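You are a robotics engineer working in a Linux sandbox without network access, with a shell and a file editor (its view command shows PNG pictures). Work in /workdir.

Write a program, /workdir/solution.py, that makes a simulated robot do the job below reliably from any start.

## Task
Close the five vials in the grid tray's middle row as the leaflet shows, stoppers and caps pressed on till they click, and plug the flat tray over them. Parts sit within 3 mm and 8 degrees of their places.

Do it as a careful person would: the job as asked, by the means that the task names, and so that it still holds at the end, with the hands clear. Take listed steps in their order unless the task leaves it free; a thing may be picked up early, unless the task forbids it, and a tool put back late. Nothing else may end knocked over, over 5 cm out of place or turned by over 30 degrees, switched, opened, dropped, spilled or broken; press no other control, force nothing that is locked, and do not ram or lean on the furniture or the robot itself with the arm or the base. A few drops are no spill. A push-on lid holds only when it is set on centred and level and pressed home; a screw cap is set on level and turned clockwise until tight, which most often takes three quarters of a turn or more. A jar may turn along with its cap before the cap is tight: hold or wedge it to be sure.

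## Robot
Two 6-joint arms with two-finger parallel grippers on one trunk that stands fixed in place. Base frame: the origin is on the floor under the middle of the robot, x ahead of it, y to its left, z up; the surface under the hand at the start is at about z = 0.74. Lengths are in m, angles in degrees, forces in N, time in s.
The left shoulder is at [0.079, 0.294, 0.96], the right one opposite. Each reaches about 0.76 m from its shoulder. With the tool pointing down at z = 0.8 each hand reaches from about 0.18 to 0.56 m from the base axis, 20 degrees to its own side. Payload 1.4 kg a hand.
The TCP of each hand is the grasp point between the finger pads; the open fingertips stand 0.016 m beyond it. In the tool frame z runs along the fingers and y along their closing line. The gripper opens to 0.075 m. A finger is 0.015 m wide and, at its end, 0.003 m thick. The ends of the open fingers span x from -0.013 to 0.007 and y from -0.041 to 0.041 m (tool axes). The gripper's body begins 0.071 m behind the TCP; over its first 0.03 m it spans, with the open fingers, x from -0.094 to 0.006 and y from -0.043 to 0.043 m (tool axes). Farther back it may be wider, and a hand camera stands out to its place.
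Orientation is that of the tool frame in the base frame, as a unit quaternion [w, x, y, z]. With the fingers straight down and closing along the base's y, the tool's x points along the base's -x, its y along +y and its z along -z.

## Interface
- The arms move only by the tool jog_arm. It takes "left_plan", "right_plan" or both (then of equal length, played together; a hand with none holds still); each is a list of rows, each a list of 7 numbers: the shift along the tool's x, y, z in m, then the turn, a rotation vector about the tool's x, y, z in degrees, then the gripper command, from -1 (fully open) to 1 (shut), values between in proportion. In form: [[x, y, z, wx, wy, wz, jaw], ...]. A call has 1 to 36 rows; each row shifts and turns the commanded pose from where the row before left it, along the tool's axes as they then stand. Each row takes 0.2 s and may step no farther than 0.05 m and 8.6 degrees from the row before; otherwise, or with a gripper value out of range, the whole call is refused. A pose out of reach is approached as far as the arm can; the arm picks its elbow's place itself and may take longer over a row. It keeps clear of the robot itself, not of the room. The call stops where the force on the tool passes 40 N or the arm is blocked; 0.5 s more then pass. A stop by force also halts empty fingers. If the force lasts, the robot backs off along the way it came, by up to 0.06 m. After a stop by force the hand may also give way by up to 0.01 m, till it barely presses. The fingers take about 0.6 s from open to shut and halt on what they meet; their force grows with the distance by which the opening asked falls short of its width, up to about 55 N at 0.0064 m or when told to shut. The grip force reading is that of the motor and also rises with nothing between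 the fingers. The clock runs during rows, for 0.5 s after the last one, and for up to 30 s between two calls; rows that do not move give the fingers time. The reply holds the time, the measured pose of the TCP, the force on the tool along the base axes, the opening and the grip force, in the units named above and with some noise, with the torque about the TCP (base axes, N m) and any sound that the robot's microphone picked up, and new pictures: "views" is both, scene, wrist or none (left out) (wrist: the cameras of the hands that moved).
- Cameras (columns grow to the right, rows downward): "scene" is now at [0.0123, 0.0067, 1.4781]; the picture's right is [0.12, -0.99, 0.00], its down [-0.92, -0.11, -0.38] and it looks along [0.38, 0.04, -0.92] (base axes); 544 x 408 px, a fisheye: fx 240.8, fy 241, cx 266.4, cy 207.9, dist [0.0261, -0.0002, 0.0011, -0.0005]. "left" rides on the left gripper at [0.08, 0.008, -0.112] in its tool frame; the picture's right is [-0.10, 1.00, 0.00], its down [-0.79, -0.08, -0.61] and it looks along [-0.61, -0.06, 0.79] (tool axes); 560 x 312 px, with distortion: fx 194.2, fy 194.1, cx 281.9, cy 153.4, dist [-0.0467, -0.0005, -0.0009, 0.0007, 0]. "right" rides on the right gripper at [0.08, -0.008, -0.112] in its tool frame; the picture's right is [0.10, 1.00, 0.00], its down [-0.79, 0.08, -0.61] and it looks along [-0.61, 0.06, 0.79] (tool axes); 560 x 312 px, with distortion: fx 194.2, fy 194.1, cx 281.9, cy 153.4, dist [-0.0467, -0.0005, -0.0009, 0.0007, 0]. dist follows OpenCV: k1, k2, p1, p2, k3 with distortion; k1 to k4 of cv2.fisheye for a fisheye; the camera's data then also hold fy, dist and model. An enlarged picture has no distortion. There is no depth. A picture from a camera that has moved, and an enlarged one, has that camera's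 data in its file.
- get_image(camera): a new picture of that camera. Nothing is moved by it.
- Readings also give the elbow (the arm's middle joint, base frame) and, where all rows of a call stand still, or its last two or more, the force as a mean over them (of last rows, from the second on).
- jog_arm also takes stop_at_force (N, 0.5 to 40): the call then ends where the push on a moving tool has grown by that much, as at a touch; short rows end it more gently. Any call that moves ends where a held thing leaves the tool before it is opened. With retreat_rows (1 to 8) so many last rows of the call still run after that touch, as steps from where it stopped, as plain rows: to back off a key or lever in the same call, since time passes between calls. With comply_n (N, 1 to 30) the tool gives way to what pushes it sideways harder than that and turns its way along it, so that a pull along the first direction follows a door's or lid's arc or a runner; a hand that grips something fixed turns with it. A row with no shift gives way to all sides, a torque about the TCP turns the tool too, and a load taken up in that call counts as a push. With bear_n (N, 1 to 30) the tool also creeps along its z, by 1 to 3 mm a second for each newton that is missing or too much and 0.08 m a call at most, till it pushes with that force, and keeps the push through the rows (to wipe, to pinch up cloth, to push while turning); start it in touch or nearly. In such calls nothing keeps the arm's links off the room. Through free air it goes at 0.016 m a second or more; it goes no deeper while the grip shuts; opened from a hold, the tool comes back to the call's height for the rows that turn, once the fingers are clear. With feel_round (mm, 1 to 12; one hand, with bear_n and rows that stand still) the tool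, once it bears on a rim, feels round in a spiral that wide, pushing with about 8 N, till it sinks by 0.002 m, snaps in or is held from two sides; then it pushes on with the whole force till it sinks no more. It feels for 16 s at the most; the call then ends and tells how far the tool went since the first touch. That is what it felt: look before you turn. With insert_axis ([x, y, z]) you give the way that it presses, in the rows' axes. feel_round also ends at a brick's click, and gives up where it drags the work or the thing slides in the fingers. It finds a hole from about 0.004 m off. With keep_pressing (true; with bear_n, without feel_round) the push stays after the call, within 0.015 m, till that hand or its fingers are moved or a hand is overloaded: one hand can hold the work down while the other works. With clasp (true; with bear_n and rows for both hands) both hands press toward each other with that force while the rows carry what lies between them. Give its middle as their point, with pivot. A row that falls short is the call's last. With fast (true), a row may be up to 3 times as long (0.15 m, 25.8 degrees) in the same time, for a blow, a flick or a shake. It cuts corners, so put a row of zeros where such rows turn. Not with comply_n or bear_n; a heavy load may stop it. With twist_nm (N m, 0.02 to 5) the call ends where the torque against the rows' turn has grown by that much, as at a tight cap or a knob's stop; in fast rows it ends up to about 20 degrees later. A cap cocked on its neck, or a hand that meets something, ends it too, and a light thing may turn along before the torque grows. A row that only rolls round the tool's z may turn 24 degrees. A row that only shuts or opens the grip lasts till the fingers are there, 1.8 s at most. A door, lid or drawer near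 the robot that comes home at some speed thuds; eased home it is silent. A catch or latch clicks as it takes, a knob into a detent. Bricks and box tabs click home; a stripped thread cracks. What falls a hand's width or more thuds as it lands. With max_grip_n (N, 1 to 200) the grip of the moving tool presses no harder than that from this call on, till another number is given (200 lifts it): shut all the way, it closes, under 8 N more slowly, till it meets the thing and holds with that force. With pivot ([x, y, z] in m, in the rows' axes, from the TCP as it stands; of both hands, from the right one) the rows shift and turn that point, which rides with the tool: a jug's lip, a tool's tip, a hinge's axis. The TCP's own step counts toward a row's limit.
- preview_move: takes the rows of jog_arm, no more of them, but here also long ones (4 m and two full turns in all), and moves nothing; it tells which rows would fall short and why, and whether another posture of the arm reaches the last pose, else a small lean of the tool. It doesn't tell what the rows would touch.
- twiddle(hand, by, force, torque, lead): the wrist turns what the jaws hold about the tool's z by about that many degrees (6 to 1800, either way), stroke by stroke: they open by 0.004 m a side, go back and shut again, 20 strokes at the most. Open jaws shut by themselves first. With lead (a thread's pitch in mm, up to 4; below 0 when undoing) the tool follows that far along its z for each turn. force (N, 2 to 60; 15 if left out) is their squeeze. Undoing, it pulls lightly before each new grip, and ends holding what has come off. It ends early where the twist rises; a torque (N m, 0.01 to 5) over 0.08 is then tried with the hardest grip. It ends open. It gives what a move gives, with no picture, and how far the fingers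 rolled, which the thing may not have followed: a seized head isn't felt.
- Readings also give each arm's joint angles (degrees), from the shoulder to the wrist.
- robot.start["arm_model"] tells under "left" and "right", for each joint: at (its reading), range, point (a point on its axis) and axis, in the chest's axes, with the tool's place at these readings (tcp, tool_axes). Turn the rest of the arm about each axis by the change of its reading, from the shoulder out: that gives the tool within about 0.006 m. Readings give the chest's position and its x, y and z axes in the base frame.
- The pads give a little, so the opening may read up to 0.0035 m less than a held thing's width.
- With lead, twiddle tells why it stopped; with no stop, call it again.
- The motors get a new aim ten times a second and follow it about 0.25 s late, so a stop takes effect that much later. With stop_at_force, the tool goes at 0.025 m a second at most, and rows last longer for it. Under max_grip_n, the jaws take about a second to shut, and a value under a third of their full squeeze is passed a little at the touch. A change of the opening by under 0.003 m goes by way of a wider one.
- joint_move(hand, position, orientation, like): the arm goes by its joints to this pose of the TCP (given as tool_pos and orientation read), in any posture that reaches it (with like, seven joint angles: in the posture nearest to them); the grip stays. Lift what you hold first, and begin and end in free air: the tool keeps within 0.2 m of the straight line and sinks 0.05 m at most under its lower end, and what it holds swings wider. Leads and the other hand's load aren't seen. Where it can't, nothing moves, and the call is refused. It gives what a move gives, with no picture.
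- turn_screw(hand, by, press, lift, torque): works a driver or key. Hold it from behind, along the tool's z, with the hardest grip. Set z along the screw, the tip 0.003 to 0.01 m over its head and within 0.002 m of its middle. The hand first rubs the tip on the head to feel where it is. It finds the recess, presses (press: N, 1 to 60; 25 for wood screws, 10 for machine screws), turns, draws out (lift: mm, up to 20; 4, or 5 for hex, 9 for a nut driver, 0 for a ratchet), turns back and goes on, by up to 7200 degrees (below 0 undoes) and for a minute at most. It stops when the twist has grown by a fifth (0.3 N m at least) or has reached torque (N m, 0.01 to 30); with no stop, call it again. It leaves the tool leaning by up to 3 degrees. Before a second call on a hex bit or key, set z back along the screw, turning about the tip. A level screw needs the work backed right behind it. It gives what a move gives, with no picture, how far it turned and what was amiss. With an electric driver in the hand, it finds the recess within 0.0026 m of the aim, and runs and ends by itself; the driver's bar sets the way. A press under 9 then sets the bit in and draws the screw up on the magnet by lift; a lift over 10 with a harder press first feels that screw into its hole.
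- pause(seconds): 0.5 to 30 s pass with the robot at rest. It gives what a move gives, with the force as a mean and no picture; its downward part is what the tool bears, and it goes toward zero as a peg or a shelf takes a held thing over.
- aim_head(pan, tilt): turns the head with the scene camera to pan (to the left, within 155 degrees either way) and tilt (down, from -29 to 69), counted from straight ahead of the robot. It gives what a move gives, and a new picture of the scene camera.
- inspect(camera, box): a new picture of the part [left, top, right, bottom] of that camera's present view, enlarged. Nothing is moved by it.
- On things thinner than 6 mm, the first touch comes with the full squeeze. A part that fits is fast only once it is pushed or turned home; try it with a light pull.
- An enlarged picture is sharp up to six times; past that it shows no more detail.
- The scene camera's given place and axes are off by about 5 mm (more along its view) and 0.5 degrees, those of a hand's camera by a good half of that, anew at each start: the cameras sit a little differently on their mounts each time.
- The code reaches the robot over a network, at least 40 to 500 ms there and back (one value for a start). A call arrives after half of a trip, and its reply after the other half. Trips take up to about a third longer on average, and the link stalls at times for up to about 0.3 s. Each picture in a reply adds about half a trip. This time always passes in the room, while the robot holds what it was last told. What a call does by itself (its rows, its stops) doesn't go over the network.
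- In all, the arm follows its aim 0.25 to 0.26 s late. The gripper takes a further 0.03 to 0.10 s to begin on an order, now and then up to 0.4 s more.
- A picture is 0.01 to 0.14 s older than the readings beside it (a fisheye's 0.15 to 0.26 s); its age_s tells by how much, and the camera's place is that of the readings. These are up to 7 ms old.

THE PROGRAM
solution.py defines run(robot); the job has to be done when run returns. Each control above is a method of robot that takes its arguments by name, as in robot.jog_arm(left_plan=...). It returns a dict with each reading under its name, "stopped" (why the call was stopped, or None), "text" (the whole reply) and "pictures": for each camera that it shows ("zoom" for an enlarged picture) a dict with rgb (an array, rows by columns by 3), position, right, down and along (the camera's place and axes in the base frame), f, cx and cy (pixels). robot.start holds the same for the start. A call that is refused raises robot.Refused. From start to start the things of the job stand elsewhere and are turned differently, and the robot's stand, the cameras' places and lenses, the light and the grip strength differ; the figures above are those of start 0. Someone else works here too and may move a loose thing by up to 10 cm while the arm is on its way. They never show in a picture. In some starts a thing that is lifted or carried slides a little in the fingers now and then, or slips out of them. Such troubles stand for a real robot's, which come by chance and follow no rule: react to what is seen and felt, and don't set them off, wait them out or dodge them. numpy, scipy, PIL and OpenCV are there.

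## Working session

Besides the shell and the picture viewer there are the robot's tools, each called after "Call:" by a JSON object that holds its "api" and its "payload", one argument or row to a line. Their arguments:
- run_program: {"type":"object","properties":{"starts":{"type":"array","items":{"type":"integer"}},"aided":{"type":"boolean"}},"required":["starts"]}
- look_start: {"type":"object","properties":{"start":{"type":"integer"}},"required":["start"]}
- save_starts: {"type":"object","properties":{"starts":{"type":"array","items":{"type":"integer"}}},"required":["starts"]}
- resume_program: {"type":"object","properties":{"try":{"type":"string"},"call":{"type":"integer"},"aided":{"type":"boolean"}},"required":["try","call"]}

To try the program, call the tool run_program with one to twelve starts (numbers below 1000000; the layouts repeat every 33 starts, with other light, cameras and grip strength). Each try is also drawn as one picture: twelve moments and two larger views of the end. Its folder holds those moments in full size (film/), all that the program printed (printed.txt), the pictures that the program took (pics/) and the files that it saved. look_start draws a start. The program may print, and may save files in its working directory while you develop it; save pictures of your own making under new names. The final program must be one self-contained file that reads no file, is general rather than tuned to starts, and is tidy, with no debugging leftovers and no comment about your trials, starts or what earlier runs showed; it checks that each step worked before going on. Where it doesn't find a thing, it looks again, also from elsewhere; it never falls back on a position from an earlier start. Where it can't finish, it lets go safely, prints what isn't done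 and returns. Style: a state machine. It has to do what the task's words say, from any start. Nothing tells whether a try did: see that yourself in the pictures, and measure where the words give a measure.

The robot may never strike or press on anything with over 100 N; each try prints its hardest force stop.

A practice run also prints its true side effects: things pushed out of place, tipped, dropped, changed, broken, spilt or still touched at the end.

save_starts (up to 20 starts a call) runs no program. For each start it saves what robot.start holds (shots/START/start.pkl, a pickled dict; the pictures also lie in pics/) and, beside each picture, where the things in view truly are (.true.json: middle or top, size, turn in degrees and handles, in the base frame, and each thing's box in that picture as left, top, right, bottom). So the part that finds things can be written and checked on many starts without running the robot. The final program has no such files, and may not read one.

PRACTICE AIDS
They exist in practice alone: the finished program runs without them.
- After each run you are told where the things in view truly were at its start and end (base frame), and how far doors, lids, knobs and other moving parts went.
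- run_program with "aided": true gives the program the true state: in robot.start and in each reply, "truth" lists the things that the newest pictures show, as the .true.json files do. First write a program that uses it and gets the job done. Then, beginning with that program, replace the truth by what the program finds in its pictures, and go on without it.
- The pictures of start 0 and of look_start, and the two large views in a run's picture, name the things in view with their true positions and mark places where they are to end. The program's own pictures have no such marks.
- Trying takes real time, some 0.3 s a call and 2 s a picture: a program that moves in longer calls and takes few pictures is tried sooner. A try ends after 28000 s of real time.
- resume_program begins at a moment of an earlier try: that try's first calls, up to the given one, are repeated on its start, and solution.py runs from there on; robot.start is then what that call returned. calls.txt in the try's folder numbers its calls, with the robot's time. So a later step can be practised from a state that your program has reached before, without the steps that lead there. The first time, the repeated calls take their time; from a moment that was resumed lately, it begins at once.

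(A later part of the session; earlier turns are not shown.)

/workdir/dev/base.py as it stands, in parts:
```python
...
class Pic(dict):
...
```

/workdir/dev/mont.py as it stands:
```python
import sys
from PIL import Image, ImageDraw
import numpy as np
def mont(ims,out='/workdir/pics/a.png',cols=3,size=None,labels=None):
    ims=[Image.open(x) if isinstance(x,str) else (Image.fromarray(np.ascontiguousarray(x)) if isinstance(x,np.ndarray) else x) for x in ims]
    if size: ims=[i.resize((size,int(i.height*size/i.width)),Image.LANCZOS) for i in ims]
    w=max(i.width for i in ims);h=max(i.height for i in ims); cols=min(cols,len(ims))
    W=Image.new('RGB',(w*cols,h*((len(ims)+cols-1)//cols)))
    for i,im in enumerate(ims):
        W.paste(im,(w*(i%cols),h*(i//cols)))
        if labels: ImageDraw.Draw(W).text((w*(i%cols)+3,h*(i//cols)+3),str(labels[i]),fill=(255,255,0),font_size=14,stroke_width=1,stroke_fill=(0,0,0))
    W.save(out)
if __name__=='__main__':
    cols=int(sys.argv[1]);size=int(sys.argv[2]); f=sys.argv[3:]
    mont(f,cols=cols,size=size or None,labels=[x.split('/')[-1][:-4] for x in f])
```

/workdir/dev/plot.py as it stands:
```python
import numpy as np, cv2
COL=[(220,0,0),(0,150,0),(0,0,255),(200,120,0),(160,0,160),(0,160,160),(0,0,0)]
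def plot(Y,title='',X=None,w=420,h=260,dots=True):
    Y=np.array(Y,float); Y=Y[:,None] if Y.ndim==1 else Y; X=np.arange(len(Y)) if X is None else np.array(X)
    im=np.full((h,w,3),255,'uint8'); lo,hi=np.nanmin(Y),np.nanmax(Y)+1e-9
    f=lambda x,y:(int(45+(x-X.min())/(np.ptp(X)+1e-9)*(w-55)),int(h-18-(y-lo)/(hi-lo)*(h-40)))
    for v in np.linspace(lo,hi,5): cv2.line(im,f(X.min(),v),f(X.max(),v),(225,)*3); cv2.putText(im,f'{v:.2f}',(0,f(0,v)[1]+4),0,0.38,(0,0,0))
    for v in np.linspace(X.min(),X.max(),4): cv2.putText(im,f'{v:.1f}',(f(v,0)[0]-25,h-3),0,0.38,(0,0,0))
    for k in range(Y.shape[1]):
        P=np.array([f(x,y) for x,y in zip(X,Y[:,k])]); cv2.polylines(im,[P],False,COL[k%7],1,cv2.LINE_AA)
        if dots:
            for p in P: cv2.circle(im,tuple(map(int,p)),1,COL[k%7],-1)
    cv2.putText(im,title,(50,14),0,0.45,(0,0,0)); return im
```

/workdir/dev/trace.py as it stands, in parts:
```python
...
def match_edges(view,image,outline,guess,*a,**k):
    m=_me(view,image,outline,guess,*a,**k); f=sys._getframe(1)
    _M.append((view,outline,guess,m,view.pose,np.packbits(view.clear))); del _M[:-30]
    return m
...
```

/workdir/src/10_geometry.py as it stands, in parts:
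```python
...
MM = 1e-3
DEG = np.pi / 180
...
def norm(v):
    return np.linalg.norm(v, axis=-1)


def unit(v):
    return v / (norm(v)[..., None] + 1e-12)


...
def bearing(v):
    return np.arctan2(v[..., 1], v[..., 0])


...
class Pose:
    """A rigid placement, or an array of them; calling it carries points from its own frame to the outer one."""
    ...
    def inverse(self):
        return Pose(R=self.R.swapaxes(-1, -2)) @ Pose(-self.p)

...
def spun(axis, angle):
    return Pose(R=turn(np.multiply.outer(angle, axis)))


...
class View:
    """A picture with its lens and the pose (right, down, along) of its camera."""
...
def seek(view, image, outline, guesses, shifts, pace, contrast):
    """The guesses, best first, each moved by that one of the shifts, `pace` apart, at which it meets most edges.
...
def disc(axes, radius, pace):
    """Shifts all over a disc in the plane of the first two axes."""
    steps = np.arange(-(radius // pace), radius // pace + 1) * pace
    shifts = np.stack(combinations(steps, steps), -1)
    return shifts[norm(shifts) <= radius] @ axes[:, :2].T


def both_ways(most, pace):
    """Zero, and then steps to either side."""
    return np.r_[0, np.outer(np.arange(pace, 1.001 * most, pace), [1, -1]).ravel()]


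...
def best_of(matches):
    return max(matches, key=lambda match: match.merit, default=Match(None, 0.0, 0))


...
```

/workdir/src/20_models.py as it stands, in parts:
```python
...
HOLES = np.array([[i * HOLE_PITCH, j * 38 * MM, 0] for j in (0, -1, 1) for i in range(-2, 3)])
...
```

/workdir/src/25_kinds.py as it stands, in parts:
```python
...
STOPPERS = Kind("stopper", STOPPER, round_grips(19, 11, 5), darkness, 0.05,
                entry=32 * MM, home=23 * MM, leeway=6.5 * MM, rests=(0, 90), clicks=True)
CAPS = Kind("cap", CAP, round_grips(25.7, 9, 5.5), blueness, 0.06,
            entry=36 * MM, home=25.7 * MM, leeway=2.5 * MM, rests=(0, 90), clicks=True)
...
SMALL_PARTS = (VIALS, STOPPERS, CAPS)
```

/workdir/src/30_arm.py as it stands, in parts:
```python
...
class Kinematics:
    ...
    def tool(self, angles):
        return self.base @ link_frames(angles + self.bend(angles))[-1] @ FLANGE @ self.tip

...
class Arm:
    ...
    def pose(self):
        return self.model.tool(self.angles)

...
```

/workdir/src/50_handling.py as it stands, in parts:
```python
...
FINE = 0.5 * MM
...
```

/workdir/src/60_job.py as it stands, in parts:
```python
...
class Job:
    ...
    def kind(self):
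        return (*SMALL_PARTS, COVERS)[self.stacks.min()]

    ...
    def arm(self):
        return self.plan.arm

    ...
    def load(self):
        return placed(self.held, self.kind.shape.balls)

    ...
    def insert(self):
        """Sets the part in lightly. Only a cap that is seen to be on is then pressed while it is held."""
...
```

```bash
cd /workdir && export OMP_NUM_THREADS=1 OPENBLAS_NUM_THREADS=1 && python3 dev/t34.py cap; python3 dev/t34.py vial
```

```text
11 697 tries 2 slant 30 logged [0.5 1.8 1.4] grasp [-0.5 -0.8] size 0.7+-0.4 tilt [0.5 1. ]
11 770 tries 1 slant 30 logged [0.2 0.5 0.5] grasp [-0.3 -0.5] size 0.5+-0.3 tilt [0.7 0. ]
11 821 tries 1 slant 30 logged [-0.8  0.3  0.3] grasp [-1.3 -1.3] size -0.1+-0.4 tilt [1.1 0. ]
11 875 tries 1 slant 40 logged [-1.2  0.5  0.5] grasp [-2.3 -2. ] size -2.2+-3.6 tilt [5.3 7. ]
11 924 tries 2 slant 35 logged [-0.7  0.4  1.2] grasp [-0.9 -0.8] size -1.8+-2.5 tilt [0.5 1. ]
12 690 tries 1 slant 35 logged [-0.2  0.5  0.5] grasp [-0.2  0.2] size 0.5+-0.3 tilt [0.5 0. ]
12 738 tries 1 slant 35 logged [-0.8 -0.9 -0.9] grasp [-1.3 -1.6] size -0.6+-0.1 tilt [0.9 1. ]
12 796 tries 1 slant 40 logged [-0.7  0.   0. ] grasp [-1.  -1.1] size -0.1+-0.4 tilt [0.9 0. ]
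12 848 tries 1 slant 43 logged [-2.5 -1.4 -1.4] grasp [-3.  -2.8] size -0.5+-0.7 tilt [0.7 0. ]
12 896 tries 1 slant 35 logged [-0.2 -0.4 -0.4] grasp [-0.4 -0.8] size 0.6+-0.3 tilt [0.5 0. ]
15 682 tries 1 slant 30 logged [-0.2 -0.3 -0.3] grasp [-0.6 -0.7] size -0.1+-0.1 tilt [0.7 1. ]
15 736 tries 1 slant 30 logged [-0.5 -0.7 -0.7] grasp [-1.2 -1.3] size -0.1+-0.1 tilt [0.6 0. ]
15 783 tries 1 slant 35 logged [-1.  -0.9 -0.9] grasp [-1.1 -1. ] size -0.8+-0.2 tilt [0.6 0. ]
15 831 tries 1 slant 25 logged [-1.7 -0.3 -0.3] grasp [-1.6 -0.4] size -0.3+-0.5 tilt [0.4 1. ]
15 885 tries 1 slant 50 logged [-0.7 -0.6 -0.6] grasp [-0.9 -0.8] size -0.3+-0.2 tilt [0. 0.]
17 646 tries 1 slant 30 logged [-1.1 -0.8 -0.8] grasp [-1.2 -1.2] size -0.9+-0.2 tilt [1.1 1. ]
17 697 tries 1 slant 36 logged [-0.3 -0.4 -0.4] grasp [-0.8 -1.3] size -0.3+-0.2 tilt [0.5 0. ]
17 747 tries 1 slant 25 logged [-0.6 -0.6 -0.6] grasp [-0.1 -0.1] size -0.8+-0.2 tilt [0.5 0. ]
17 799 tries 1 slant 40 logged [-1.2 -1.3 -1.3] grasp [-1.7 -1.7] size -0.8+-0.1 tilt [0.8 1. ]
17 847 tries 1 slant 40 logged [0.7 1.1 1.1] grasp [ 0.2 -0. ] size 1.0+-0.2 tilt [0.3 0. ]
18 684 tries 1 slant 25 logged [-0.  -0.2 -0.2] grasp [-0.1 -0.4] size 0.4+-0.1 tilt [0.4 0. ]
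18 732 tries 1 slant 25 logged [0.2 0.1 0.1] grasp [-0.3 -0.4] size -0.4+-0.1 tilt [0.4 1. ]
18 781 tries 2 slant 25 logged [1.  1.1 1.1] grasp [0.5 0.1] size -2.1+-1.6 tilt [0.9 1. ]
18 853 tries 1 slant 30 logged [-0.4 -0.9 -0.9] grasp [ 0.1 -0.6] size -1.2+-1.6 tilt [0.7 1. ]
18 904 tries 1 slant 30 logged [-1.   0.5  0.5] grasp [-1.5 -0.8] size 0.5+-1.5 tilt [16.8  1. ]
6 776 tries 1 slant 30 logged [-0.5  0.1  0.1] grasp [-1.4 -1.2] size -0.2+-0.3 tilt [0.8 0. ]
6 834 tries 1 slant 30 logged [-0.1  0.1  0.1] grasp [-0.4 -0.6] size -0.2+-0.5 tilt [0.6 0. ]
6 882 tries 1 slant 35 logged [-1.6 -0.4 -0.4] grasp [-2.6 -1.6] size -1.5+-0.4 tilt [0.9 0. ]
6 931 tries 2 slant 40 logged [-2.5 -1.4  0.3] grasp [-3.5 -3.4] size -1.1+-0.4 tilt [0.8 0. ]
6 1009 tries 1 slant 40 logged [-0.6 -0.8 -0.8] grasp [-0.5 -1.1] size -0.0+-0.0 tilt [0.4 0. ]
8 729 tries 1 slant 35 logged [-136.1 -134.3 -134.3] grasp [-136.5 -134.7] size -135.1+-1.0 tilt [0.2 0. ]
8 776 tries 1 slant 35 logged [-1.3 -1.3 -1.3] grasp [-2.3 -2.9] size -0.3+-0.2 tilt [0.8 0. ]
8 825 tries 2 slant 43 logged [ 0.1  0.1 -0.3] grasp [-0.4 -1.3] size 0.4+-0.2 tilt [0.4 0. ]
8 906 tries 1 slant 40 logged [-1.6 -0.8 -0.8] grasp [-1.7 -1.4] size -0.4+-0.2 tilt [0.6 0. ]
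8 958 tries 1 slant 43 logged [-2.2 -2.1 -2.1] grasp [-2.7 -2.2] size -1.5+-0.9 tilt [0.6 0. ]
9 730 tries 1 slant 30 logged [-0. -0. -0.] grasp [-0.8 -1.1] size -0.0+-0.2 tilt [0.5 1. ]
9 778 tries 1 slant 30 logged [29.  28.5 28.5] grasp [27.8 26.3] size 28.2+-1.1 tilt [0.3 0. ]
9 829 tries 1 slant 35 logged [-0.8 -0.2 -0.2] grasp [-1.7 -1.6] size 0.1+-0.0 tilt [0.5 0. ]
9 883 tries 1 slant 25 logged [-0.5 -0.3 -0.3] grasp [-0.8 -0.8] size -0.1+-0.5 tilt [0.2 0. ]
9 938 tries 1 slant 35 logged [-1.2 -0.7 -0.7] grasp [-2.9 -2.6] size 0.7+-0.4 tilt [0.7 1. ]
11 71 tries 1 slant 25 logged [ 0.1 -0.1 -0.1] grasp [-0.4 -0.9] size 0.3+-0.3 tilt [0.4 0. ]
11 123 tries 1 slant 30 logged [0.2 0.2 0.2] grasp [-1.4 -1.6] size 0.1+-0.2 tilt [0.3 1. ]
11 175 tries 1 slant 30 logged [0.3 1.1 1.1] grasp [0.  0.5] size 0.6+-0.4 tilt [0.7 0. ]
11 224 tries 1 slant 25 logged [0.9 1.8 1.8] grasp [-0.5 -0.2] size 1.3+-0.3 tilt [0.4 1. ]
11 281 tries 1 slant 45 logged [ 0.6 -0.5 -0.5] grasp [-0.6 -1.6] size -0.2+-0.5 tilt [0.1 0. ]
12 68 tries 1 slant 30 logged [-0.3 -0.8 -0.8] grasp [-1.5 -2.2] size -0.7+-0.3 tilt [0.7 1. ]
12 124 tries 1 slant 30 logged [0.6 0.4 0.4] grasp [ 0.3 -0. ] size 0.4+-0.1 tilt [0.5 1. ]
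12 181 tries 1 slant 41 logged [-0.3 -0.1 -0.1] grasp [-2.1 -2. ] size -0.0+-0.0 tilt [0.2 0. ]
12 236 tries 1 slant 45 logged [1.1 0.1 0.1] grasp [-0.2 -1.1] size 0.5+-0.4 tilt [0.4 0. ]
12 289 tries 1 slant 50 logged [ 1.6 -0.7 -0.7] grasp [ 1.1 -0.9] size 0.4+-1.0 tilt [0.7 2. ]
13 71 tries 1 slant 25 logged [0.9 0.3 0.3] grasp [ 0.6 -0.1] size 0.4+-0.2 tilt [0.5 0. ]
13 120 tries 1 slant 25 logged [0.7 0.4 0.4] grasp [1.  0.2] size 0.4+-0.1 tilt [0.5 0. ]
13 173 tries 1 slant 30 logged [0.9 0.4 0.4] grasp [ 0.2 -0.4] size 0.6+-0.2 tilt [0.3 0. ]
13 229 tries 1 slant 20 logged [-0.4  0.1  0.1] grasp [-0.2  0.1] size -0.3+-0.2 tilt [0.2 0. ]
13 278 tries 1 slant 25 logged [0.2 0.  0. ] grasp [-0.5 -0.7] size -0.2+-0.4 tilt [1. 1.]
15 70 tries 1 slant 25 logged [0.9 0.8 0.8] grasp [ 0.1 -0.4] size 1.0+-0.1 tilt [0.6 0. ]
15 123 tries 1 slant 30 logged [-0.2  0.1  0.1] grasp [0.6 0.8] size 0.2+-0.3 tilt [0.4 0. ]
15 173 tries 1 slant 31 logged [-0.1 -0.6 -0.6] grasp [-0.3 -0.8] size -0.3+-0.2 tilt [0.1 0. ]
15 229 tries 1 slant 20 logged [0.7 0.7 0.7] grasp [1.8 1.7] size 0.7+-0.1 tilt [1.4 1. ]
15 292 tries 1 slant 45 logged [ 0.6 -0.9 -0.9] grasp [ 0.1 -1.1] size -0.2+-0.6 tilt [0.5 0. ]
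17 72 tries 1 slant 25 logged [ 0.5 -0.6 -0.6] grasp [-0.2 -1.2] size -0.1+-0.5 tilt [0.3 0. ]
17 137 tries 1 slant 30 logged [ 0.2 -0.5 -0.5] grasp [-1.3 -2.1] size -0.4+-0.5 tilt [0.3 0. ]
17 189 tries 1 slant 25 logged [ 0.3 -0.4 -0.4] grasp [ 0.2 -0.9] size -0.1+-0.3 tilt [0.2 0. ]
17 241 tries 1 slant 20 logged [0.1 0.2 0.2] grasp [-0.5 -0.7] size 0.2+-0.2 tilt [0.4 1. ]
17 289 tries 1 slant 20 logged [-0.4 -0.1 -0.1] grasp [-0.1 -0. ] size -0.4+-0.3 tilt [0.4 1. ]
18 68 tries 1 slant 25 logged [-0.2 -0.4 -0.4] grasp [-0.2 -0.6] size -0.1+-0.4 tilt [0.2 0. ]
18 130 tries 1 slant 25 logged [-0.1 -0.7 -0.7] grasp [1.2 1. ] size -0.5+-0.3 tilt [0.5 1. ]
18 179 tries 1 slant 36 logged [0.6 0.9 0.9] grasp [0.2 0.7] size 0.9+-0.1 tilt [0.3 0. ]
18 229 tries 1 slant 20 logged [ 0.  -0.2 -0.2] grasp [0.6 0.6] size -0.2+-0.1 tilt [0.4 0. ]
18 281 tries 1 slant 36 logged [0.4 0.  0. ] grasp [-1.5 -2.3] size 0.3+-0.3 tilt [0.1 0. ]
19 69 tries 1 slant 35 logged [-0.2 -0.6 -0.6] grasp [-0.5 -0.7] size -0.4+-0.2 tilt [0.2 0. ]
19 124 tries 1 slant 40 logged [1.4 1.1 1.1] grasp [0.7 0.4] size 1.3+-0.3 tilt [0.5 0. ]
19 184 tries 1 slant 43 logged [-0.1 -0.2 -0.2] grasp [-1.  -1.6] size 0.0+-0.2 tilt [0.2 0. ]
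19 243 tries 1 slant 55 logged [-0.1 -0.1 -0.1] grasp [0.1 0.1] size -0.2+-0.1 tilt [0.3 1. ]
19 340 tries 1 slant 43 logged [1.4 0.3 0.3] grasp [ 0.4 -0.4] size 1.0+-0.4 tilt [0.6 0. ]
19 439 tries 1 slant 45 logged [0.4 0.7 0.7] grasp [-0.   0.1] size 0.5+-0.1 tilt [0.9 1. ]
6 69 tries 1 slant 30 logged [0.6 0.6 0.6] grasp [0.6 0.5] size 0.5+-0.1 tilt [0.2 0. ]
6 122 tries 1 slant 30 logged [0.2 0.8 0.8] grasp [-0.9 -0.6] size 0.5+-0.3 tilt [0.8 1. ]
6 178 tries 1 slant 35 logged [ 0.5 -0.2 -0.2] grasp [-0.1 -0.9] size -0.1+-0.3 tilt [0.5 0. ]
6 229 tries 1 slant 35 logged [-0.2 -0.6 -0.6] grasp [ 0.5 -0.1] size -0.4+-0.2 tilt [0.7 1. ]
6 278 tries 1 slant 25 logged [-0.4 -0.2 -0.2] grasp [-0.7 -0.9] size -0.3+-0.2 tilt [0.7 1. ]
8 74 tries 1 slant 35 logged [0.5 0.3 0.3] grasp [0.4 0.2] size 0.2+-0.2 tilt [0.7 0. ]
8 125 tries 1 slant 35 logged [0.9 0.1 0.1] grasp [1.4 0.9] size 0.5+-0.3 tilt [0.3 1. ]
8 184 tries 1 slant 40 logged [-0.1 -0.  -0. ] grasp [-1.8 -1.7] size -0.4+-0.4 tilt [0.3 0. ]
8 234 tries 2 slant 43 logged [ 0.5 -0.4 -0.1] grasp [-1.1 -1.6] size -0.0+-0.3 tilt [0.3 0. ]
8 305 tries 1 slant 43 logged [-0.1 -0.8 -0.8] grasp [ 0.6 -0. ] size -0.4+-0.5 tilt [0.5 0. ]
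9 72 tries 1 slant 25 logged [ 0.5 -0.  -0. ] grasp [ 0.5 -0.2] size 0.3+-0.3 tilt [0.5 1. ]
9 121 tries 1 slant 25 logged [ 0.6 -0.3 -0.3] grasp [ 0.9 -0.1] size -0.2+-0.4 tilt [0.3 0. ]
9 176 tries 1 slant 25 logged [0.4 0.1 0.1] grasp [ 0.1 -0.2] size 0.3+-0.1 tilt [0.4 1. ]
9 234 tries 1 slant 40 logged [1.1 0.5 0.5] grasp [0.6 0.1] size 0.6+-0.4 tilt [1.8 1. ]
9 290 tries 1 slant 55 logged [1.4 0.5 0.5] grasp [1.5 0.3] size 0.9+-0.4 tilt [1.4 0. ]
```

```bash
cd /workdir && export OMP_NUM_THREADS=1 OPENBLAS_NUM_THREADS=1 && cat dev/show.py && grep -n -A16 '^#90[0-9].* CARRY cap' runs/024_start18/printed.txt | cut -c1-220; python3 dev/show.py 024_start18 kind=cap fn=sight_held cols=6 size=260
```

```text
"""show.py RUN filter(s): montage of logged matches. filters: kind=,who=,fn=,n=a-b ; cols=,size=,max="""
from env import *
from base import load_notes
run=sys.argv[1]; o=dict(a.split('=') for a in sys.argv[2:]); L=load_log('runs/'+run); ims=[];lab=[]
for w,d in load_notes('runs/'+run):
    if w!='match' or any(d[k] not in o[k].split(',') for k in ('kind','who','fn') if k in o): continue
    if 'n' in o and not any(int(r.split('-')[0])<=d['n']<=int(r.split('-')[-1]) for r in o['n'].split(',')): continue
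    v=View(list(L[d['n']][2]['pictures'].values())[0],Pose(*d['cam'])); im=v.rgb.astype('uint8')
    v.clear=np.unpackbits(d['clear'])[:v.clear.size].reshape(v.clear.shape); ok=v.shows(v.project(d['pts']))
    if 'raw' not in o: draw(v,d['pts'][ok],(255,0,0),im); draw(v,d['pts'][~ok],(255,255,0),im)
    ims.append(im); lab.append(f"{d['n']} {d['who']} {d['share']:.2f}")
m=int(o.get('max',16)); mont(ims[:m],cols=int(o.get('cols',4)),size=int(o.get('size',480)),labels=lab)
396:#905 t=1092 CARRY cap [3 3 2 3 3]
397-    #907 held [-0.  -0.6 -0.2] [-1.2  0.2 -0.1] tilt 0.7 0.73 71
398-    #908 tray [1.1 0.3 0.7] [-0.4  0.1  0.1] tilt 0.4 0.74 173
399-#908 t=1097 ALIGN cap [3 3 2 3 3]
400-    #910 held [-0.  -0.4 -0.3] [-0.2  0.1 -0. ] tilt 0.7 0.75 73
401-    #911 tray [-0.4 -0.7 -0.5] [-0.1  0.1 -0.1] tilt 0.5 0.75 172
402-    #916 held [ 1.5 -2.9  1.4] [-16.1   0.7  -0.2] tilt 16.8 0.41 42
403-    #917 tray [ 0.1 -0.2  0.5] [ 0.1 -0.  -0.1] tilt 0.4 0.72 164
404-#917 t=1104 INSERT cap [3 3 2 3 3]
405-    lower (0.2 -0.5 13.6|1) (0.6 0.5 13.1|2) (-0.3 0.5 11.5|3) (-0.0 0.2 9.7|3) (0.2 0.4 8.4|3) (-0.1 0.0 6.0|3) (0.2 -0.1 3.3|3) (-0.2 -0.1 2.1|3) (0.0 -0.4 -0.5|3) (0.6 0.1 -0.6|6) (0.9 0.7 -1.4|8) turn 0.8 w 24.2
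406-    #929 held [-0.  -0.1 -0.1] [ 0.5  0.1 -0. ] tilt 0.7 0.72 70
407-    #930 tray [-0.2  1.2 -1.9] [0.2 0.1 0.1] tilt 0.3 0.68 154
408-    lower P(1.2 -0.1 -0.4|10) P(0.5 -1.1 -2.1|14 snap) turn 0.5 w 24.2
409-#934 t=1118 CHECK cap [3 3 2 3 3]
410-    #936 tray [ 0.7 -1.   2.8] [-0.3 -0.3  0. ] tilt 0.5 0.69 157
411-    #937 seated [ 0.9  0.2 -0.1] [ 0.2  0.1 -0. ] tilt 0.3 0.96 144
412-#937 t=1119 SURVEY cover [3 3 3 3 3]
```

View /workdir/pics/a.png

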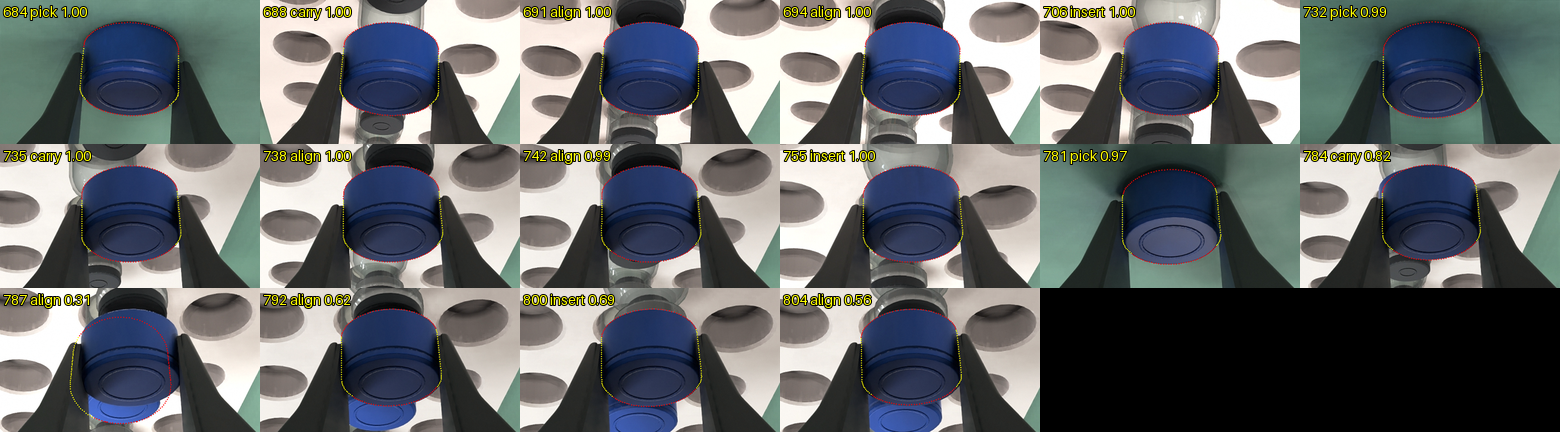

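```bash
cd /workdir && export OMP_NUM_THREADS=1 OPENBLAS_NUM_THREADS=1 && cat > dev/t35.py <<'EOF'
"""t35.py: sequential replay of held sightings with the current sight_held (or variants)"""
from env import *
import env,pickle; from base import Pic
def view(e):
    d=e['d']; v=View(Pic(e['pic']),Pose(*d['cam'])); v.tool=Pose(*d['tool']); v.clear=np.unpackbits(d['clear'])[:v.clear.size].reshape(v.clear.shape); return v
class A:
    def __init__(s,v): s.v=v; s.pose=v.tool; s.mount=v.tool.inverse@v.pose
    def look_at(s,*a): return s.v
def variant(depth,feature=None,roll=.05,both=True,least=.45):
    def f(arm,kind,held):
        v=arm.v; middle=v.tool@Pose(held(kind.shape.centre)); along=unit(middle.p-v.pose.p); across=unit(np.cross(along,v.tool.R[:,0]))
        guesses=middle@spun(Y,both_ways(24*DEG,2*DEG))@middle.inverse@v.tool@held
        image=kind.feature(v.rgb)
        st=seek(v,image,kind.outline,guesses,disc(v.pose.R,5*MM,FINE),FINE,kind.contrast)[:1]
        if feature: image=feature(v.rgb)
        m=best_of(match_edges(v,image,kind.outline,s,[.01,.002,depth,.005,roll,.005],(1.4*FINE,FINE,.6*FINE),kind.contrast,np.c_[np.cross(across,along),across,along],centre=kind.shape.centre) for s in [guesses[0]]*both+st)
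        f.share=m.share
        return v.tool.inverse@m.pose if m.share>least else held
    return f
def test(K,f,verbose=False):
    C=pickle.load(open(f'/tmp/carry_{K.name}.pkl','rb')); E=[]
    for c in C:
        H=[e for e in c if e['d']['fn']=='sight_held']; h=Pose(*H[0]['d']['tool']).inverse@Pose(*H[0]['d']['guess'])
        for i,e in enumerate(H[1:]):
            a=A(view(e)); h=f(a,K,h); p=a.pose@h
            if e['true'] is None or i<2: continue
            err=(p(K.shape.centre)-e['true'])@spun(Z,bearing(p.p-a.v.pose.p)).R*1e3
            if norm(err)<15: E.append([*err,p.tilt/DEG-e['tilt'],e['d']['who']=='insert',getattr(f,'share',0)])
            if verbose and 15>norm(err)>verbose: print('   ',e['run'],e['d']['n'],e['d']['who'],np.array(E[-1]))
    E=np.array(E)
    for w in (0,1):
        x=E[E[:,4]==w]; print(K.name,['align ','insert'][w],len(x),'mean',x[:,:4].mean(0).round(2),'sd',x[:,:4].std(0).round(2),'max',abs(x[:,:4]).max(0).round(2),'share %.2f min %.2f'%(x[:,5].mean(),x[:,5].min()),flush=True)
np.set_printoptions(precision=2)
if __name__=='__main__':
    for K in SMALL_PARTS: test(K,sight_held,2)
EOF
cat > /tmp/x.py <<'EOF'
import sys; sys.path.insert(0,'/workdir/dev')
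from t35 import *
for d in (.001,.003):
  for K in SMALL_PARTS: print(d); test(K,variant(d))
print('colours'); test(CAPS,variant(.002,colours),2);test(STOPPERS,variant(.002,colours),2)
EOF
time python3 /tmp/x.py
```

```text
0.001
vial align  53 mean [-0.08  0.25 -0.1   0.13] sd [0.53 0.44 0.45 0.48] max [1.16 1.32 1.59 1.35] share 0.81 min 0.72
vial insert 51 mean [-0.81  0.23  0.24 -0.01] sd [0.63 0.48 0.37 0.64] max [1.95 1.14 0.95 1.42] share 0.63 min 0.48
0.001
stopper align  105 mean [ 0.07  0.45 -0.44 -0.08] sd [0.49 0.51 0.4  0.7 ] max [1.6  1.59 1.35 1.81] share 0.98 min 0.83
stopper insert 77 mean [-0.04  0.47 -0.11 -0.27] sd [0.55 0.65 0.48 0.65] max [1.52 2.26 2.01 2.03] share 0.94 min 0.81
0.001
cap align  48 mean [-0.4   0.15 -0.22  0.13] sd [0.61 0.48 0.42 0.69] max [1.83 1.53 1.37 1.35] share 0.91 min 0.65
cap insert 45 mean [-0.42  0.08 -0.21 -0.04] sd [0.59 0.44 0.31 0.49] max [1.89 1.62 0.89 1.32] share 0.87 min 0.43
0.003
vial align  53 mean [-0.08  0.25 -0.1   0.13] sd [0.54 0.44 0.45 0.48] max [1.16 1.32 1.6  1.38] share 0.81 min 0.72
vial insert 51 mean [-0.97  0.23  0.3  -0.02] sd [0.65 0.48 0.39 0.62] max [2.09 1.16 0.98 1.36] share 0.63 min 0.48
0.003
stopper align  105 mean [ 0.08  0.45 -0.45 -0.12] sd [0.49 0.51 0.39 0.78] max [1.53 1.59 1.34 2.73] share 0.98 min 0.83
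stopper insert 77 mean [-0.09  0.47 -0.1  -0.33] sd [0.6  0.65 0.5  0.72] max [1.87 2.26 2.   2.62] share 0.94 min 0.81
0.003
cap align  48 mean [-0.43  0.15 -0.15  0.18] sd [0.82 0.48 0.64 1.15] max [3.08 1.52 2.48 4.85] share 0.91 min 0.61
cap insert 45 mean [-0.48  0.08 -0.16  0.02] sd [0.69 0.44 0.39 0.72] max [3.02 1.62 1.52 3.51] share 0.87 min 0.46
colours
cap align  48 mean [-0.05  0.16 -0.42  0.4 ] sd [0.61 0.49 0.43 0.89] max [1.28 1.56 1.63 2.16] share 0.95 min 0.80
cap insert 45 mean [-0.12  0.08 -0.3  -0.1 ] sd [0.59 0.45 0.3  0.52] max [1.19 1.64 0.89 1.42] share 0.96 min 0.79
    024_start11 345 align [ 1.78  0.66 -1.16 -0.07  0.    1.  ]
    024_start11 462 align [ 1.59 -0.31 -1.19  1.19  0.    1.  ]
    024_start6 478 insert [1.65 2.26 1.93 0.11 1.   1.  ]
stopper align  105 mean [ 0.27  0.45 -0.53 -0.1 ] sd [0.52 0.51 0.41 0.76] max [1.78 1.58 1.49 2.37] share 0.98 min 0.88
stopper insert 77 mean [ 0.04  0.47 -0.17 -0.32] sd [0.61 0.65 0.5  0.73] max [1.65 2.26 1.93 2.89] share 0.95 min 0.82
real	2m23.015s
user	2m21.209s
sys	0m1.779s
```

```bash
cd /workdir && export OMP_NUM_THREADS=1 OPENBLAS_NUM_THREADS=1 && cat > /tmp/x.py <<'EOF'
import sys; sys.path.insert(0,'/workdir/dev')
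from t35 import *
np.set_printoptions(precision=1)
for K in (STOPPERS,CAPS):
  C=pickle.load(open(f'/tmp/carry_{K.name}.pkl','rb')); ok=[];bad=[]
  for c in C:
    H=[e for e in c if e['d']['who']=='insert' and e['true'] is not None]; o=[]
    for e in H:
        tt=e['truetray']; T=spun(Z,tt['yaw']*DEG)+np.array(tt['centre'])+Z*.014
        hs=T(HOLES[:5]); c_=np.array(e['t']['centre']); h=hs[norm((hs-c_)[:,:2]).argmin()]
        d=(c_-h-Z*(K.home+K.shape.centre[2]))@spun(Z,bearing(Pose(*e['d']['pose']).p-Pose(*e['d']['cam']).p)).R*1e3
        o.append(d); (ok if e is H[-1] else bad).append(d)
    if len(o)>1: print(c[0]['run'][9:],H[0]['d']['n'],*o)
  ok=np.array([x for x in ok if norm(x)<15]); print(K.name,'ok',ok.mean(0),ok.std(0),'bad',np.mean(bad,0),np.std(bad,0)); print(np.sort(ok[:,2]))
EOF
python3 /tmp/x.py; grep -A45 '^#39[0-9].* CARRY stopper' runs/024_start6/printed.txt | grep -v 'tray\|^#' | cut -c1-330
```

```text
11 470 [-2.  -0.2  8.6] [-2.1  0.8  8.6] [-3.1  0.7  8.6] [0.  0.  4.6]
12 492 [-0.4 -0.3  9.6] [1.3 1.2 3.6]
13 416 [-1.6  1.6  8.6] [-0.9  0.3  8.6] [-3.2  0.1  8.6] [-0.9  0.3  8.6] [-3.8  1.4  8.6] [-3.9 -1.8  8.6]
13 595 [-1.6 -1.6  9.6] [-0.9  0.3  8.6] [-3.2  0.   8.6] [-1.3 -0.6  8.6] [-3.8  1.3  8.6]
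13 809 [-1.9  0.6  8.6] [-0.9  0.3  2.6]
18 438 [-1.8  3.1  7.6] [-0.9  2.   2.6]
19 579 [ 2.2 -0.4  6.6] [4.2 0.6 6.6] [1.4 0.2 6.6]
19 757 [-1.   0.   8.6] [ 3.  -0.1  5.6]
6 417 [-0.6  1.6  8.6] [-0.9  0.6  8.6] [-1.6 -1.2  8.6] [-1.9 -2.1  5.6]
6 552 [ 0.3 -2.2  9.6] [-0.9  0.3  8.6] [-2.2 -0.3  8.6] [0.7 1.9 3.6]
8 440 [ 0.5 -1.3  9.6] [-1.8  0.9  8.6] [-1.3 -0.5  8.6] [2.7 0.9 4.6]
9 423 [-1.7  0.7  8.6] [-0.7  0.7  3.6]
stopper ok [0.7 0.  3.9] [1.8 1.  1.7] bad [-1.2  0.2  8.6] [1.6 1.1 0.7]
[0.6 0.6 1.6 1.6 1.6 2.6 2.6 2.6 2.6 2.6 2.6 2.6 2.6 2.6 2.6 3.6 3.6 3.6 3.6 3.6 3.6 3.6 3.6 3.6 3.6 3.6 3.6 3.6 3.6 3.6 4.6 4.6 4.6 4.6 4.6 4.6 4.6 4.6 4.6 4.6 4.6 4.6 5.6 5.6 5.6 6.6 8.6 8.6 8.6]
11 720 [-1.9  1.2 10.5] [ 0.1  1.  -0.5]
11 944 [ 0.   0.  10.5] [ 1.2 -1.9  0.5]
18 800 [ 0.9  0.3 10.5] [-0.1  0.4  0.5]
6 956 [0.3 0.6 3.5] [ 1.6  1.2 -0.5]
8 850 [ 3.4 -1.2  9.5] [ 2.6 -1.8  0.5]
cap ok [1.4 0.5 0.3] [0.9 1.2 0.3] bad [0.5 0.2 8.9] [1.7 0.8 2.7]
[-0.5 -0.5 -0.5 -0.5 -0.5  0.5  0.5  0.5  0.5  0.5  0.5  0.5  0.5  0.5  0.5  0.5  0.5  0.5  0.5  0.5  0.5  0.5  0.5  0.5  0.5  0.5  0.5  0.5  0.5  0.5  0.5  0.5  0.5  0.5  0.5  0.5  0.5  0.5  0.5
  0.5]
    #398 held [-0.5  0.4  0.4] [ 9.1  4.2 -0.1] tilt 9.9 1.0 77
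    #401 held [ 0.1 -0.3 -0.2] [-0.1 -0.2  0.1] tilt 1.4 0.99 76
    #407 held [-0.   0.1  0. ] [ 0.   0.2 -0. ] tilt 0.2 1.0 77
    lower (-0.2 -0.3 13.5|-2) (0.1 0.7 13.3|-0) (-0.9 -1.2 9.3|-0) (-0.6 -0.3 8.9|-1) (0.2 0.8 8.8|1) (1.5 1.3 8.1|2) (1.1 1.4 6.3|3) (1.8 1.2 6.2|6) turn 1.0 w 17.9
    #417 held [-0.  0.  0.] [ 0.2  0.3 -0. ] tilt 0.9 1.0 75
    #421 held [ 0.1 -0.2 -0.1] [ 0.   0.1 -0. ] tilt 0.4 1.0 75
    #430 held [ 0. -0. -0.] [-0.   0.1  0. ] tilt 0.2 1.0 75
    lower (-0.7 -0.3 12.1|0) (-0.3 0.0 11.0|2) (-0.2 0.8 10.4|3) (0.2 0.5 8.9|3) (0.5 0.7 8.2|1) (1.4 1.5 6.7|6) turn 0.6 w 17.9
    #438 held [-0.1  0.1  0.1] [ 0.   0.1 -0. ] tilt 0.7 1.0 76
    #442 held [ 0.  -0.1 -0.1] [-0.1  0.1 -0.2] tilt 0.4 1.0 75
    #451 held [ 0.1 -0.4 -0.2] [-0.6 -0.1 -0.1] tilt 0.7 0.99 75
    lower (1.2 0.8 15.4|0) (-0.2 -0.3 12.2|1) (-0.2 -0.2 11.7|1) (0.2 -0.0 10.1|1) (0.5 0.6 6.7|2) (0.6 0.6 6.2|5) P(0.5 0.0 5.5|8) turn 0.6 w 17.9
    #460 held [-0.1  0.1  0.1] [ 0.4  0.2 -0.1] tilt 0.5 0.99 74
    #464 held [-0.   0.1  0. ] [ 0.1  0.1 -0. ] tilt 0.2 1.0 75
    #470 held [ 0. -0. -0.] [-0.2  0.1 -0. ] tilt 0.2 1.0 76
    lower (-1.2 -0.7 14.1|1) (-1.0 -0.8 11.9|2) (-0.8 -0.9 10.3|0) (0.1 0.8 8.8|2) (0.2 0.3 7.6|5) P(0.4 0.0 6.4|9) turn 0.4 w 17.9
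    #478 held [-0.  0.  0.] [-0.1  0.1 -0. ] tilt 0.5 1.0 76
    lower (-0.4 -0.8 8.4|2) (0.1 -0.8 7.1|1) (0.3 0.1 6.1|2) (0.8 0.6 5.2|4) (1.0 0.9 2.9|5) (2.1 1.2 2.5|8) P(2.8 0.6 1.6|6 snap) turn 1.0 w 3.4
    #498 seated [ 0.5 -0.5 -0.1] [0.5 0.5 0. ] tilt 0.4 0.99 76
```

```bash
cd /workdir && grep -A14 '^#24[0-9].* CARRY vial' runs/024_start19/printed.txt | grep 'lower' | cut -c1-1500; echo; grep -h 'lower' runs/024_*/printed.txt | awk '{n=gsub(/\|/,"|"); t=$(NF-2); if (t>2.5 || n>19) print n,t}' | tr '\n' ';'; echo; grep -h 'lower' runs/024_*/printed.txt | awk '{t=$(NF-2); if (t>3.5 && t<9) print}' | cut -c1-900
```

```text
    lower (-0.3 0.9 20.1|3) (-0.7 -0.4 16.5|2) (0.0 -0.1 15.9|2) (0.6 0.3 14.5|3) (0.4 -0.1 12.8|3) (0.6 -0.2 11.5|2) (0.4 0.4 9.5|3) (0.1 0.4 7.8|3) (-0.2 0.3 5.2|2) (0.1 -0.5 3.0|2) (0.2 0.5 -0.0|4) (0.8 0.4 -0.2|2) (0.7 0.7 -0.5|4) (2.2 0.3 -0.8|5) (4.1 0.3 -0.5|5) (4.4 0.9 -0.5|4) (4.6 0.9 -0.6|5) (4.7 -0.5 -0.5|3) (4.5 0.7 -0.6|3) (4.4 0.6 -0.4|2) (4.0 0.2 -0.1|2) (3.9 0.5 -0.3|2) (3.8 0.6 -0.5|2) (3.9 0.2 -0.8|1) (3.1 -0.0 -0.7|0) (2.7 0.6 -0.9|2) (2.7 0.6 -1.4|4) (2.5 0.8 -1.6|3) (2.6 0.3 -1.9|6) (1.8 0.7 -2.1|3) (2.2 0.2 -2.5|6) (2.0 0.5 -2.8|5) (1.8 0.5 -3.4|8) turn 10.1 w 22.9

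17 3.8;14 2.6;33 10.1;13 3.2;13 2.6;4 7.8;11 8.2;
    lower (-0.0 0.0 15.4|-0) (-0.2 0.4 13.5|1) (-1.2 1.3 11.4|3) (-1.6 0.7 9.9|3) (0.0 0.8 6.7|2) (-0.7 0.5 4.6|2) (-0.6 0.6 3.1|1) (0.0 -0.2 0.5|2) (0.7 -0.1 -0.5|3) (1.5 -0.5 -0.7|4) (2.7 -0.8 -0.7|5) (4.1 -1.0 -1.0|5) (4.6 -1.2 -1.2|5) (4.8 -0.4 -1.5|5) (4.1 -0.9 -1.5|6) (3.6 -1.4 -1.7|5) (3.3 -1.5 -2.1|7) turn 3.8 w 24.4
    lower P(-5.3 0.3 12.2|4) P(-3.7 -0.2 8.5|4) P(-1.3 0.1 6.8|4) P(0.8 -0.7 8.5|8) turn 7.8 w 15.6
    lower P(4.1 0.3 19.9|-10) P(2.4 -1.2 16.9|-10) P(2.4 -1.1 16.0|-10) P(0.6 -0.4 14.4|-9) P(0.4 -1.9 13.7|-1) P(0.2 -0.2 12.6|-6) P(0.1 0.2 10.5|-5) P(0.2 -0.4 10.0|1) P(0.2 0.1 9.8|3) P(-0.3 -0.0 8.7|5) P(0.1 0.2 8.1|6) turn 8.2 w 15.6
```

```bash
cd /workdir && cat > /tmp/x.py <<'EOF'
import re,glob,numpy as np
n=0
for f in sorted(glob.glob('runs/024_*/printed.txt')+glob.glob('runs/019_*/printed.txt')):
    st=''
    for l in open(f):
        if l[0]=='#': st=l.strip()
        if 'lower' not in l: continue
        n+=1
        P=np.array([[float(x) for x in m] for m in re.findall(r'\((\S+) (\S+) (\S+)\|(-?\d+)',l)])
        if not len(P): continue
        k=np.flatnonzero((np.hypot(P[:,0],P[:,1])>3.5)&(P[:,2]<1))
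        if len(k) and k[0]<len(P)-1: print(f[5:16],st,k[0],len(P),'snap' in l,P[k[0]],P[-1])
print(n)
EOF
python3 /tmp/x.py
```

```text
019_start1/ #652 t=823 PRESS stopper [2 2 2 1 2] 8 10 True [ 3.3 -1.4 -0.2  3. ] [ 4.8 -2.3 -1.   3. ]
019_start16 #829 t=1029 INSERT cap [3 2 2 3 3] 10 15 False [ 4.5 -0.3 -0.4  6. ] [ 2.2  1.2 -2.4  7. ]
024_start15 #901 t=1156 INSERT cap [2 3 3 3 3] 11 17 False [ 4.1 -1.  -1.   5. ] [ 3.3 -1.5 -2.1  7. ]
024_start17 #592 t=727 INSERT stopper [1 2 2 2 2] 10 12 False [ 3.6 -0.8  0.4  4. ] [ 4.4 -0.8  0.   5. ]
024_start19 #255 t=362 INSERT vial [1 0 0 1 1] 14 33 False [ 4.1  0.3 -0.5  5. ] [ 1.8  0.5 -3.4  8. ]
024_start19 #399 t=543 SET_DOWN vial [1 0 1 1 1] 8 10 False [ 3.9 -0.9 -1.2  5. ] [ 5.  -1.7 -1.5  6. ]
482
```

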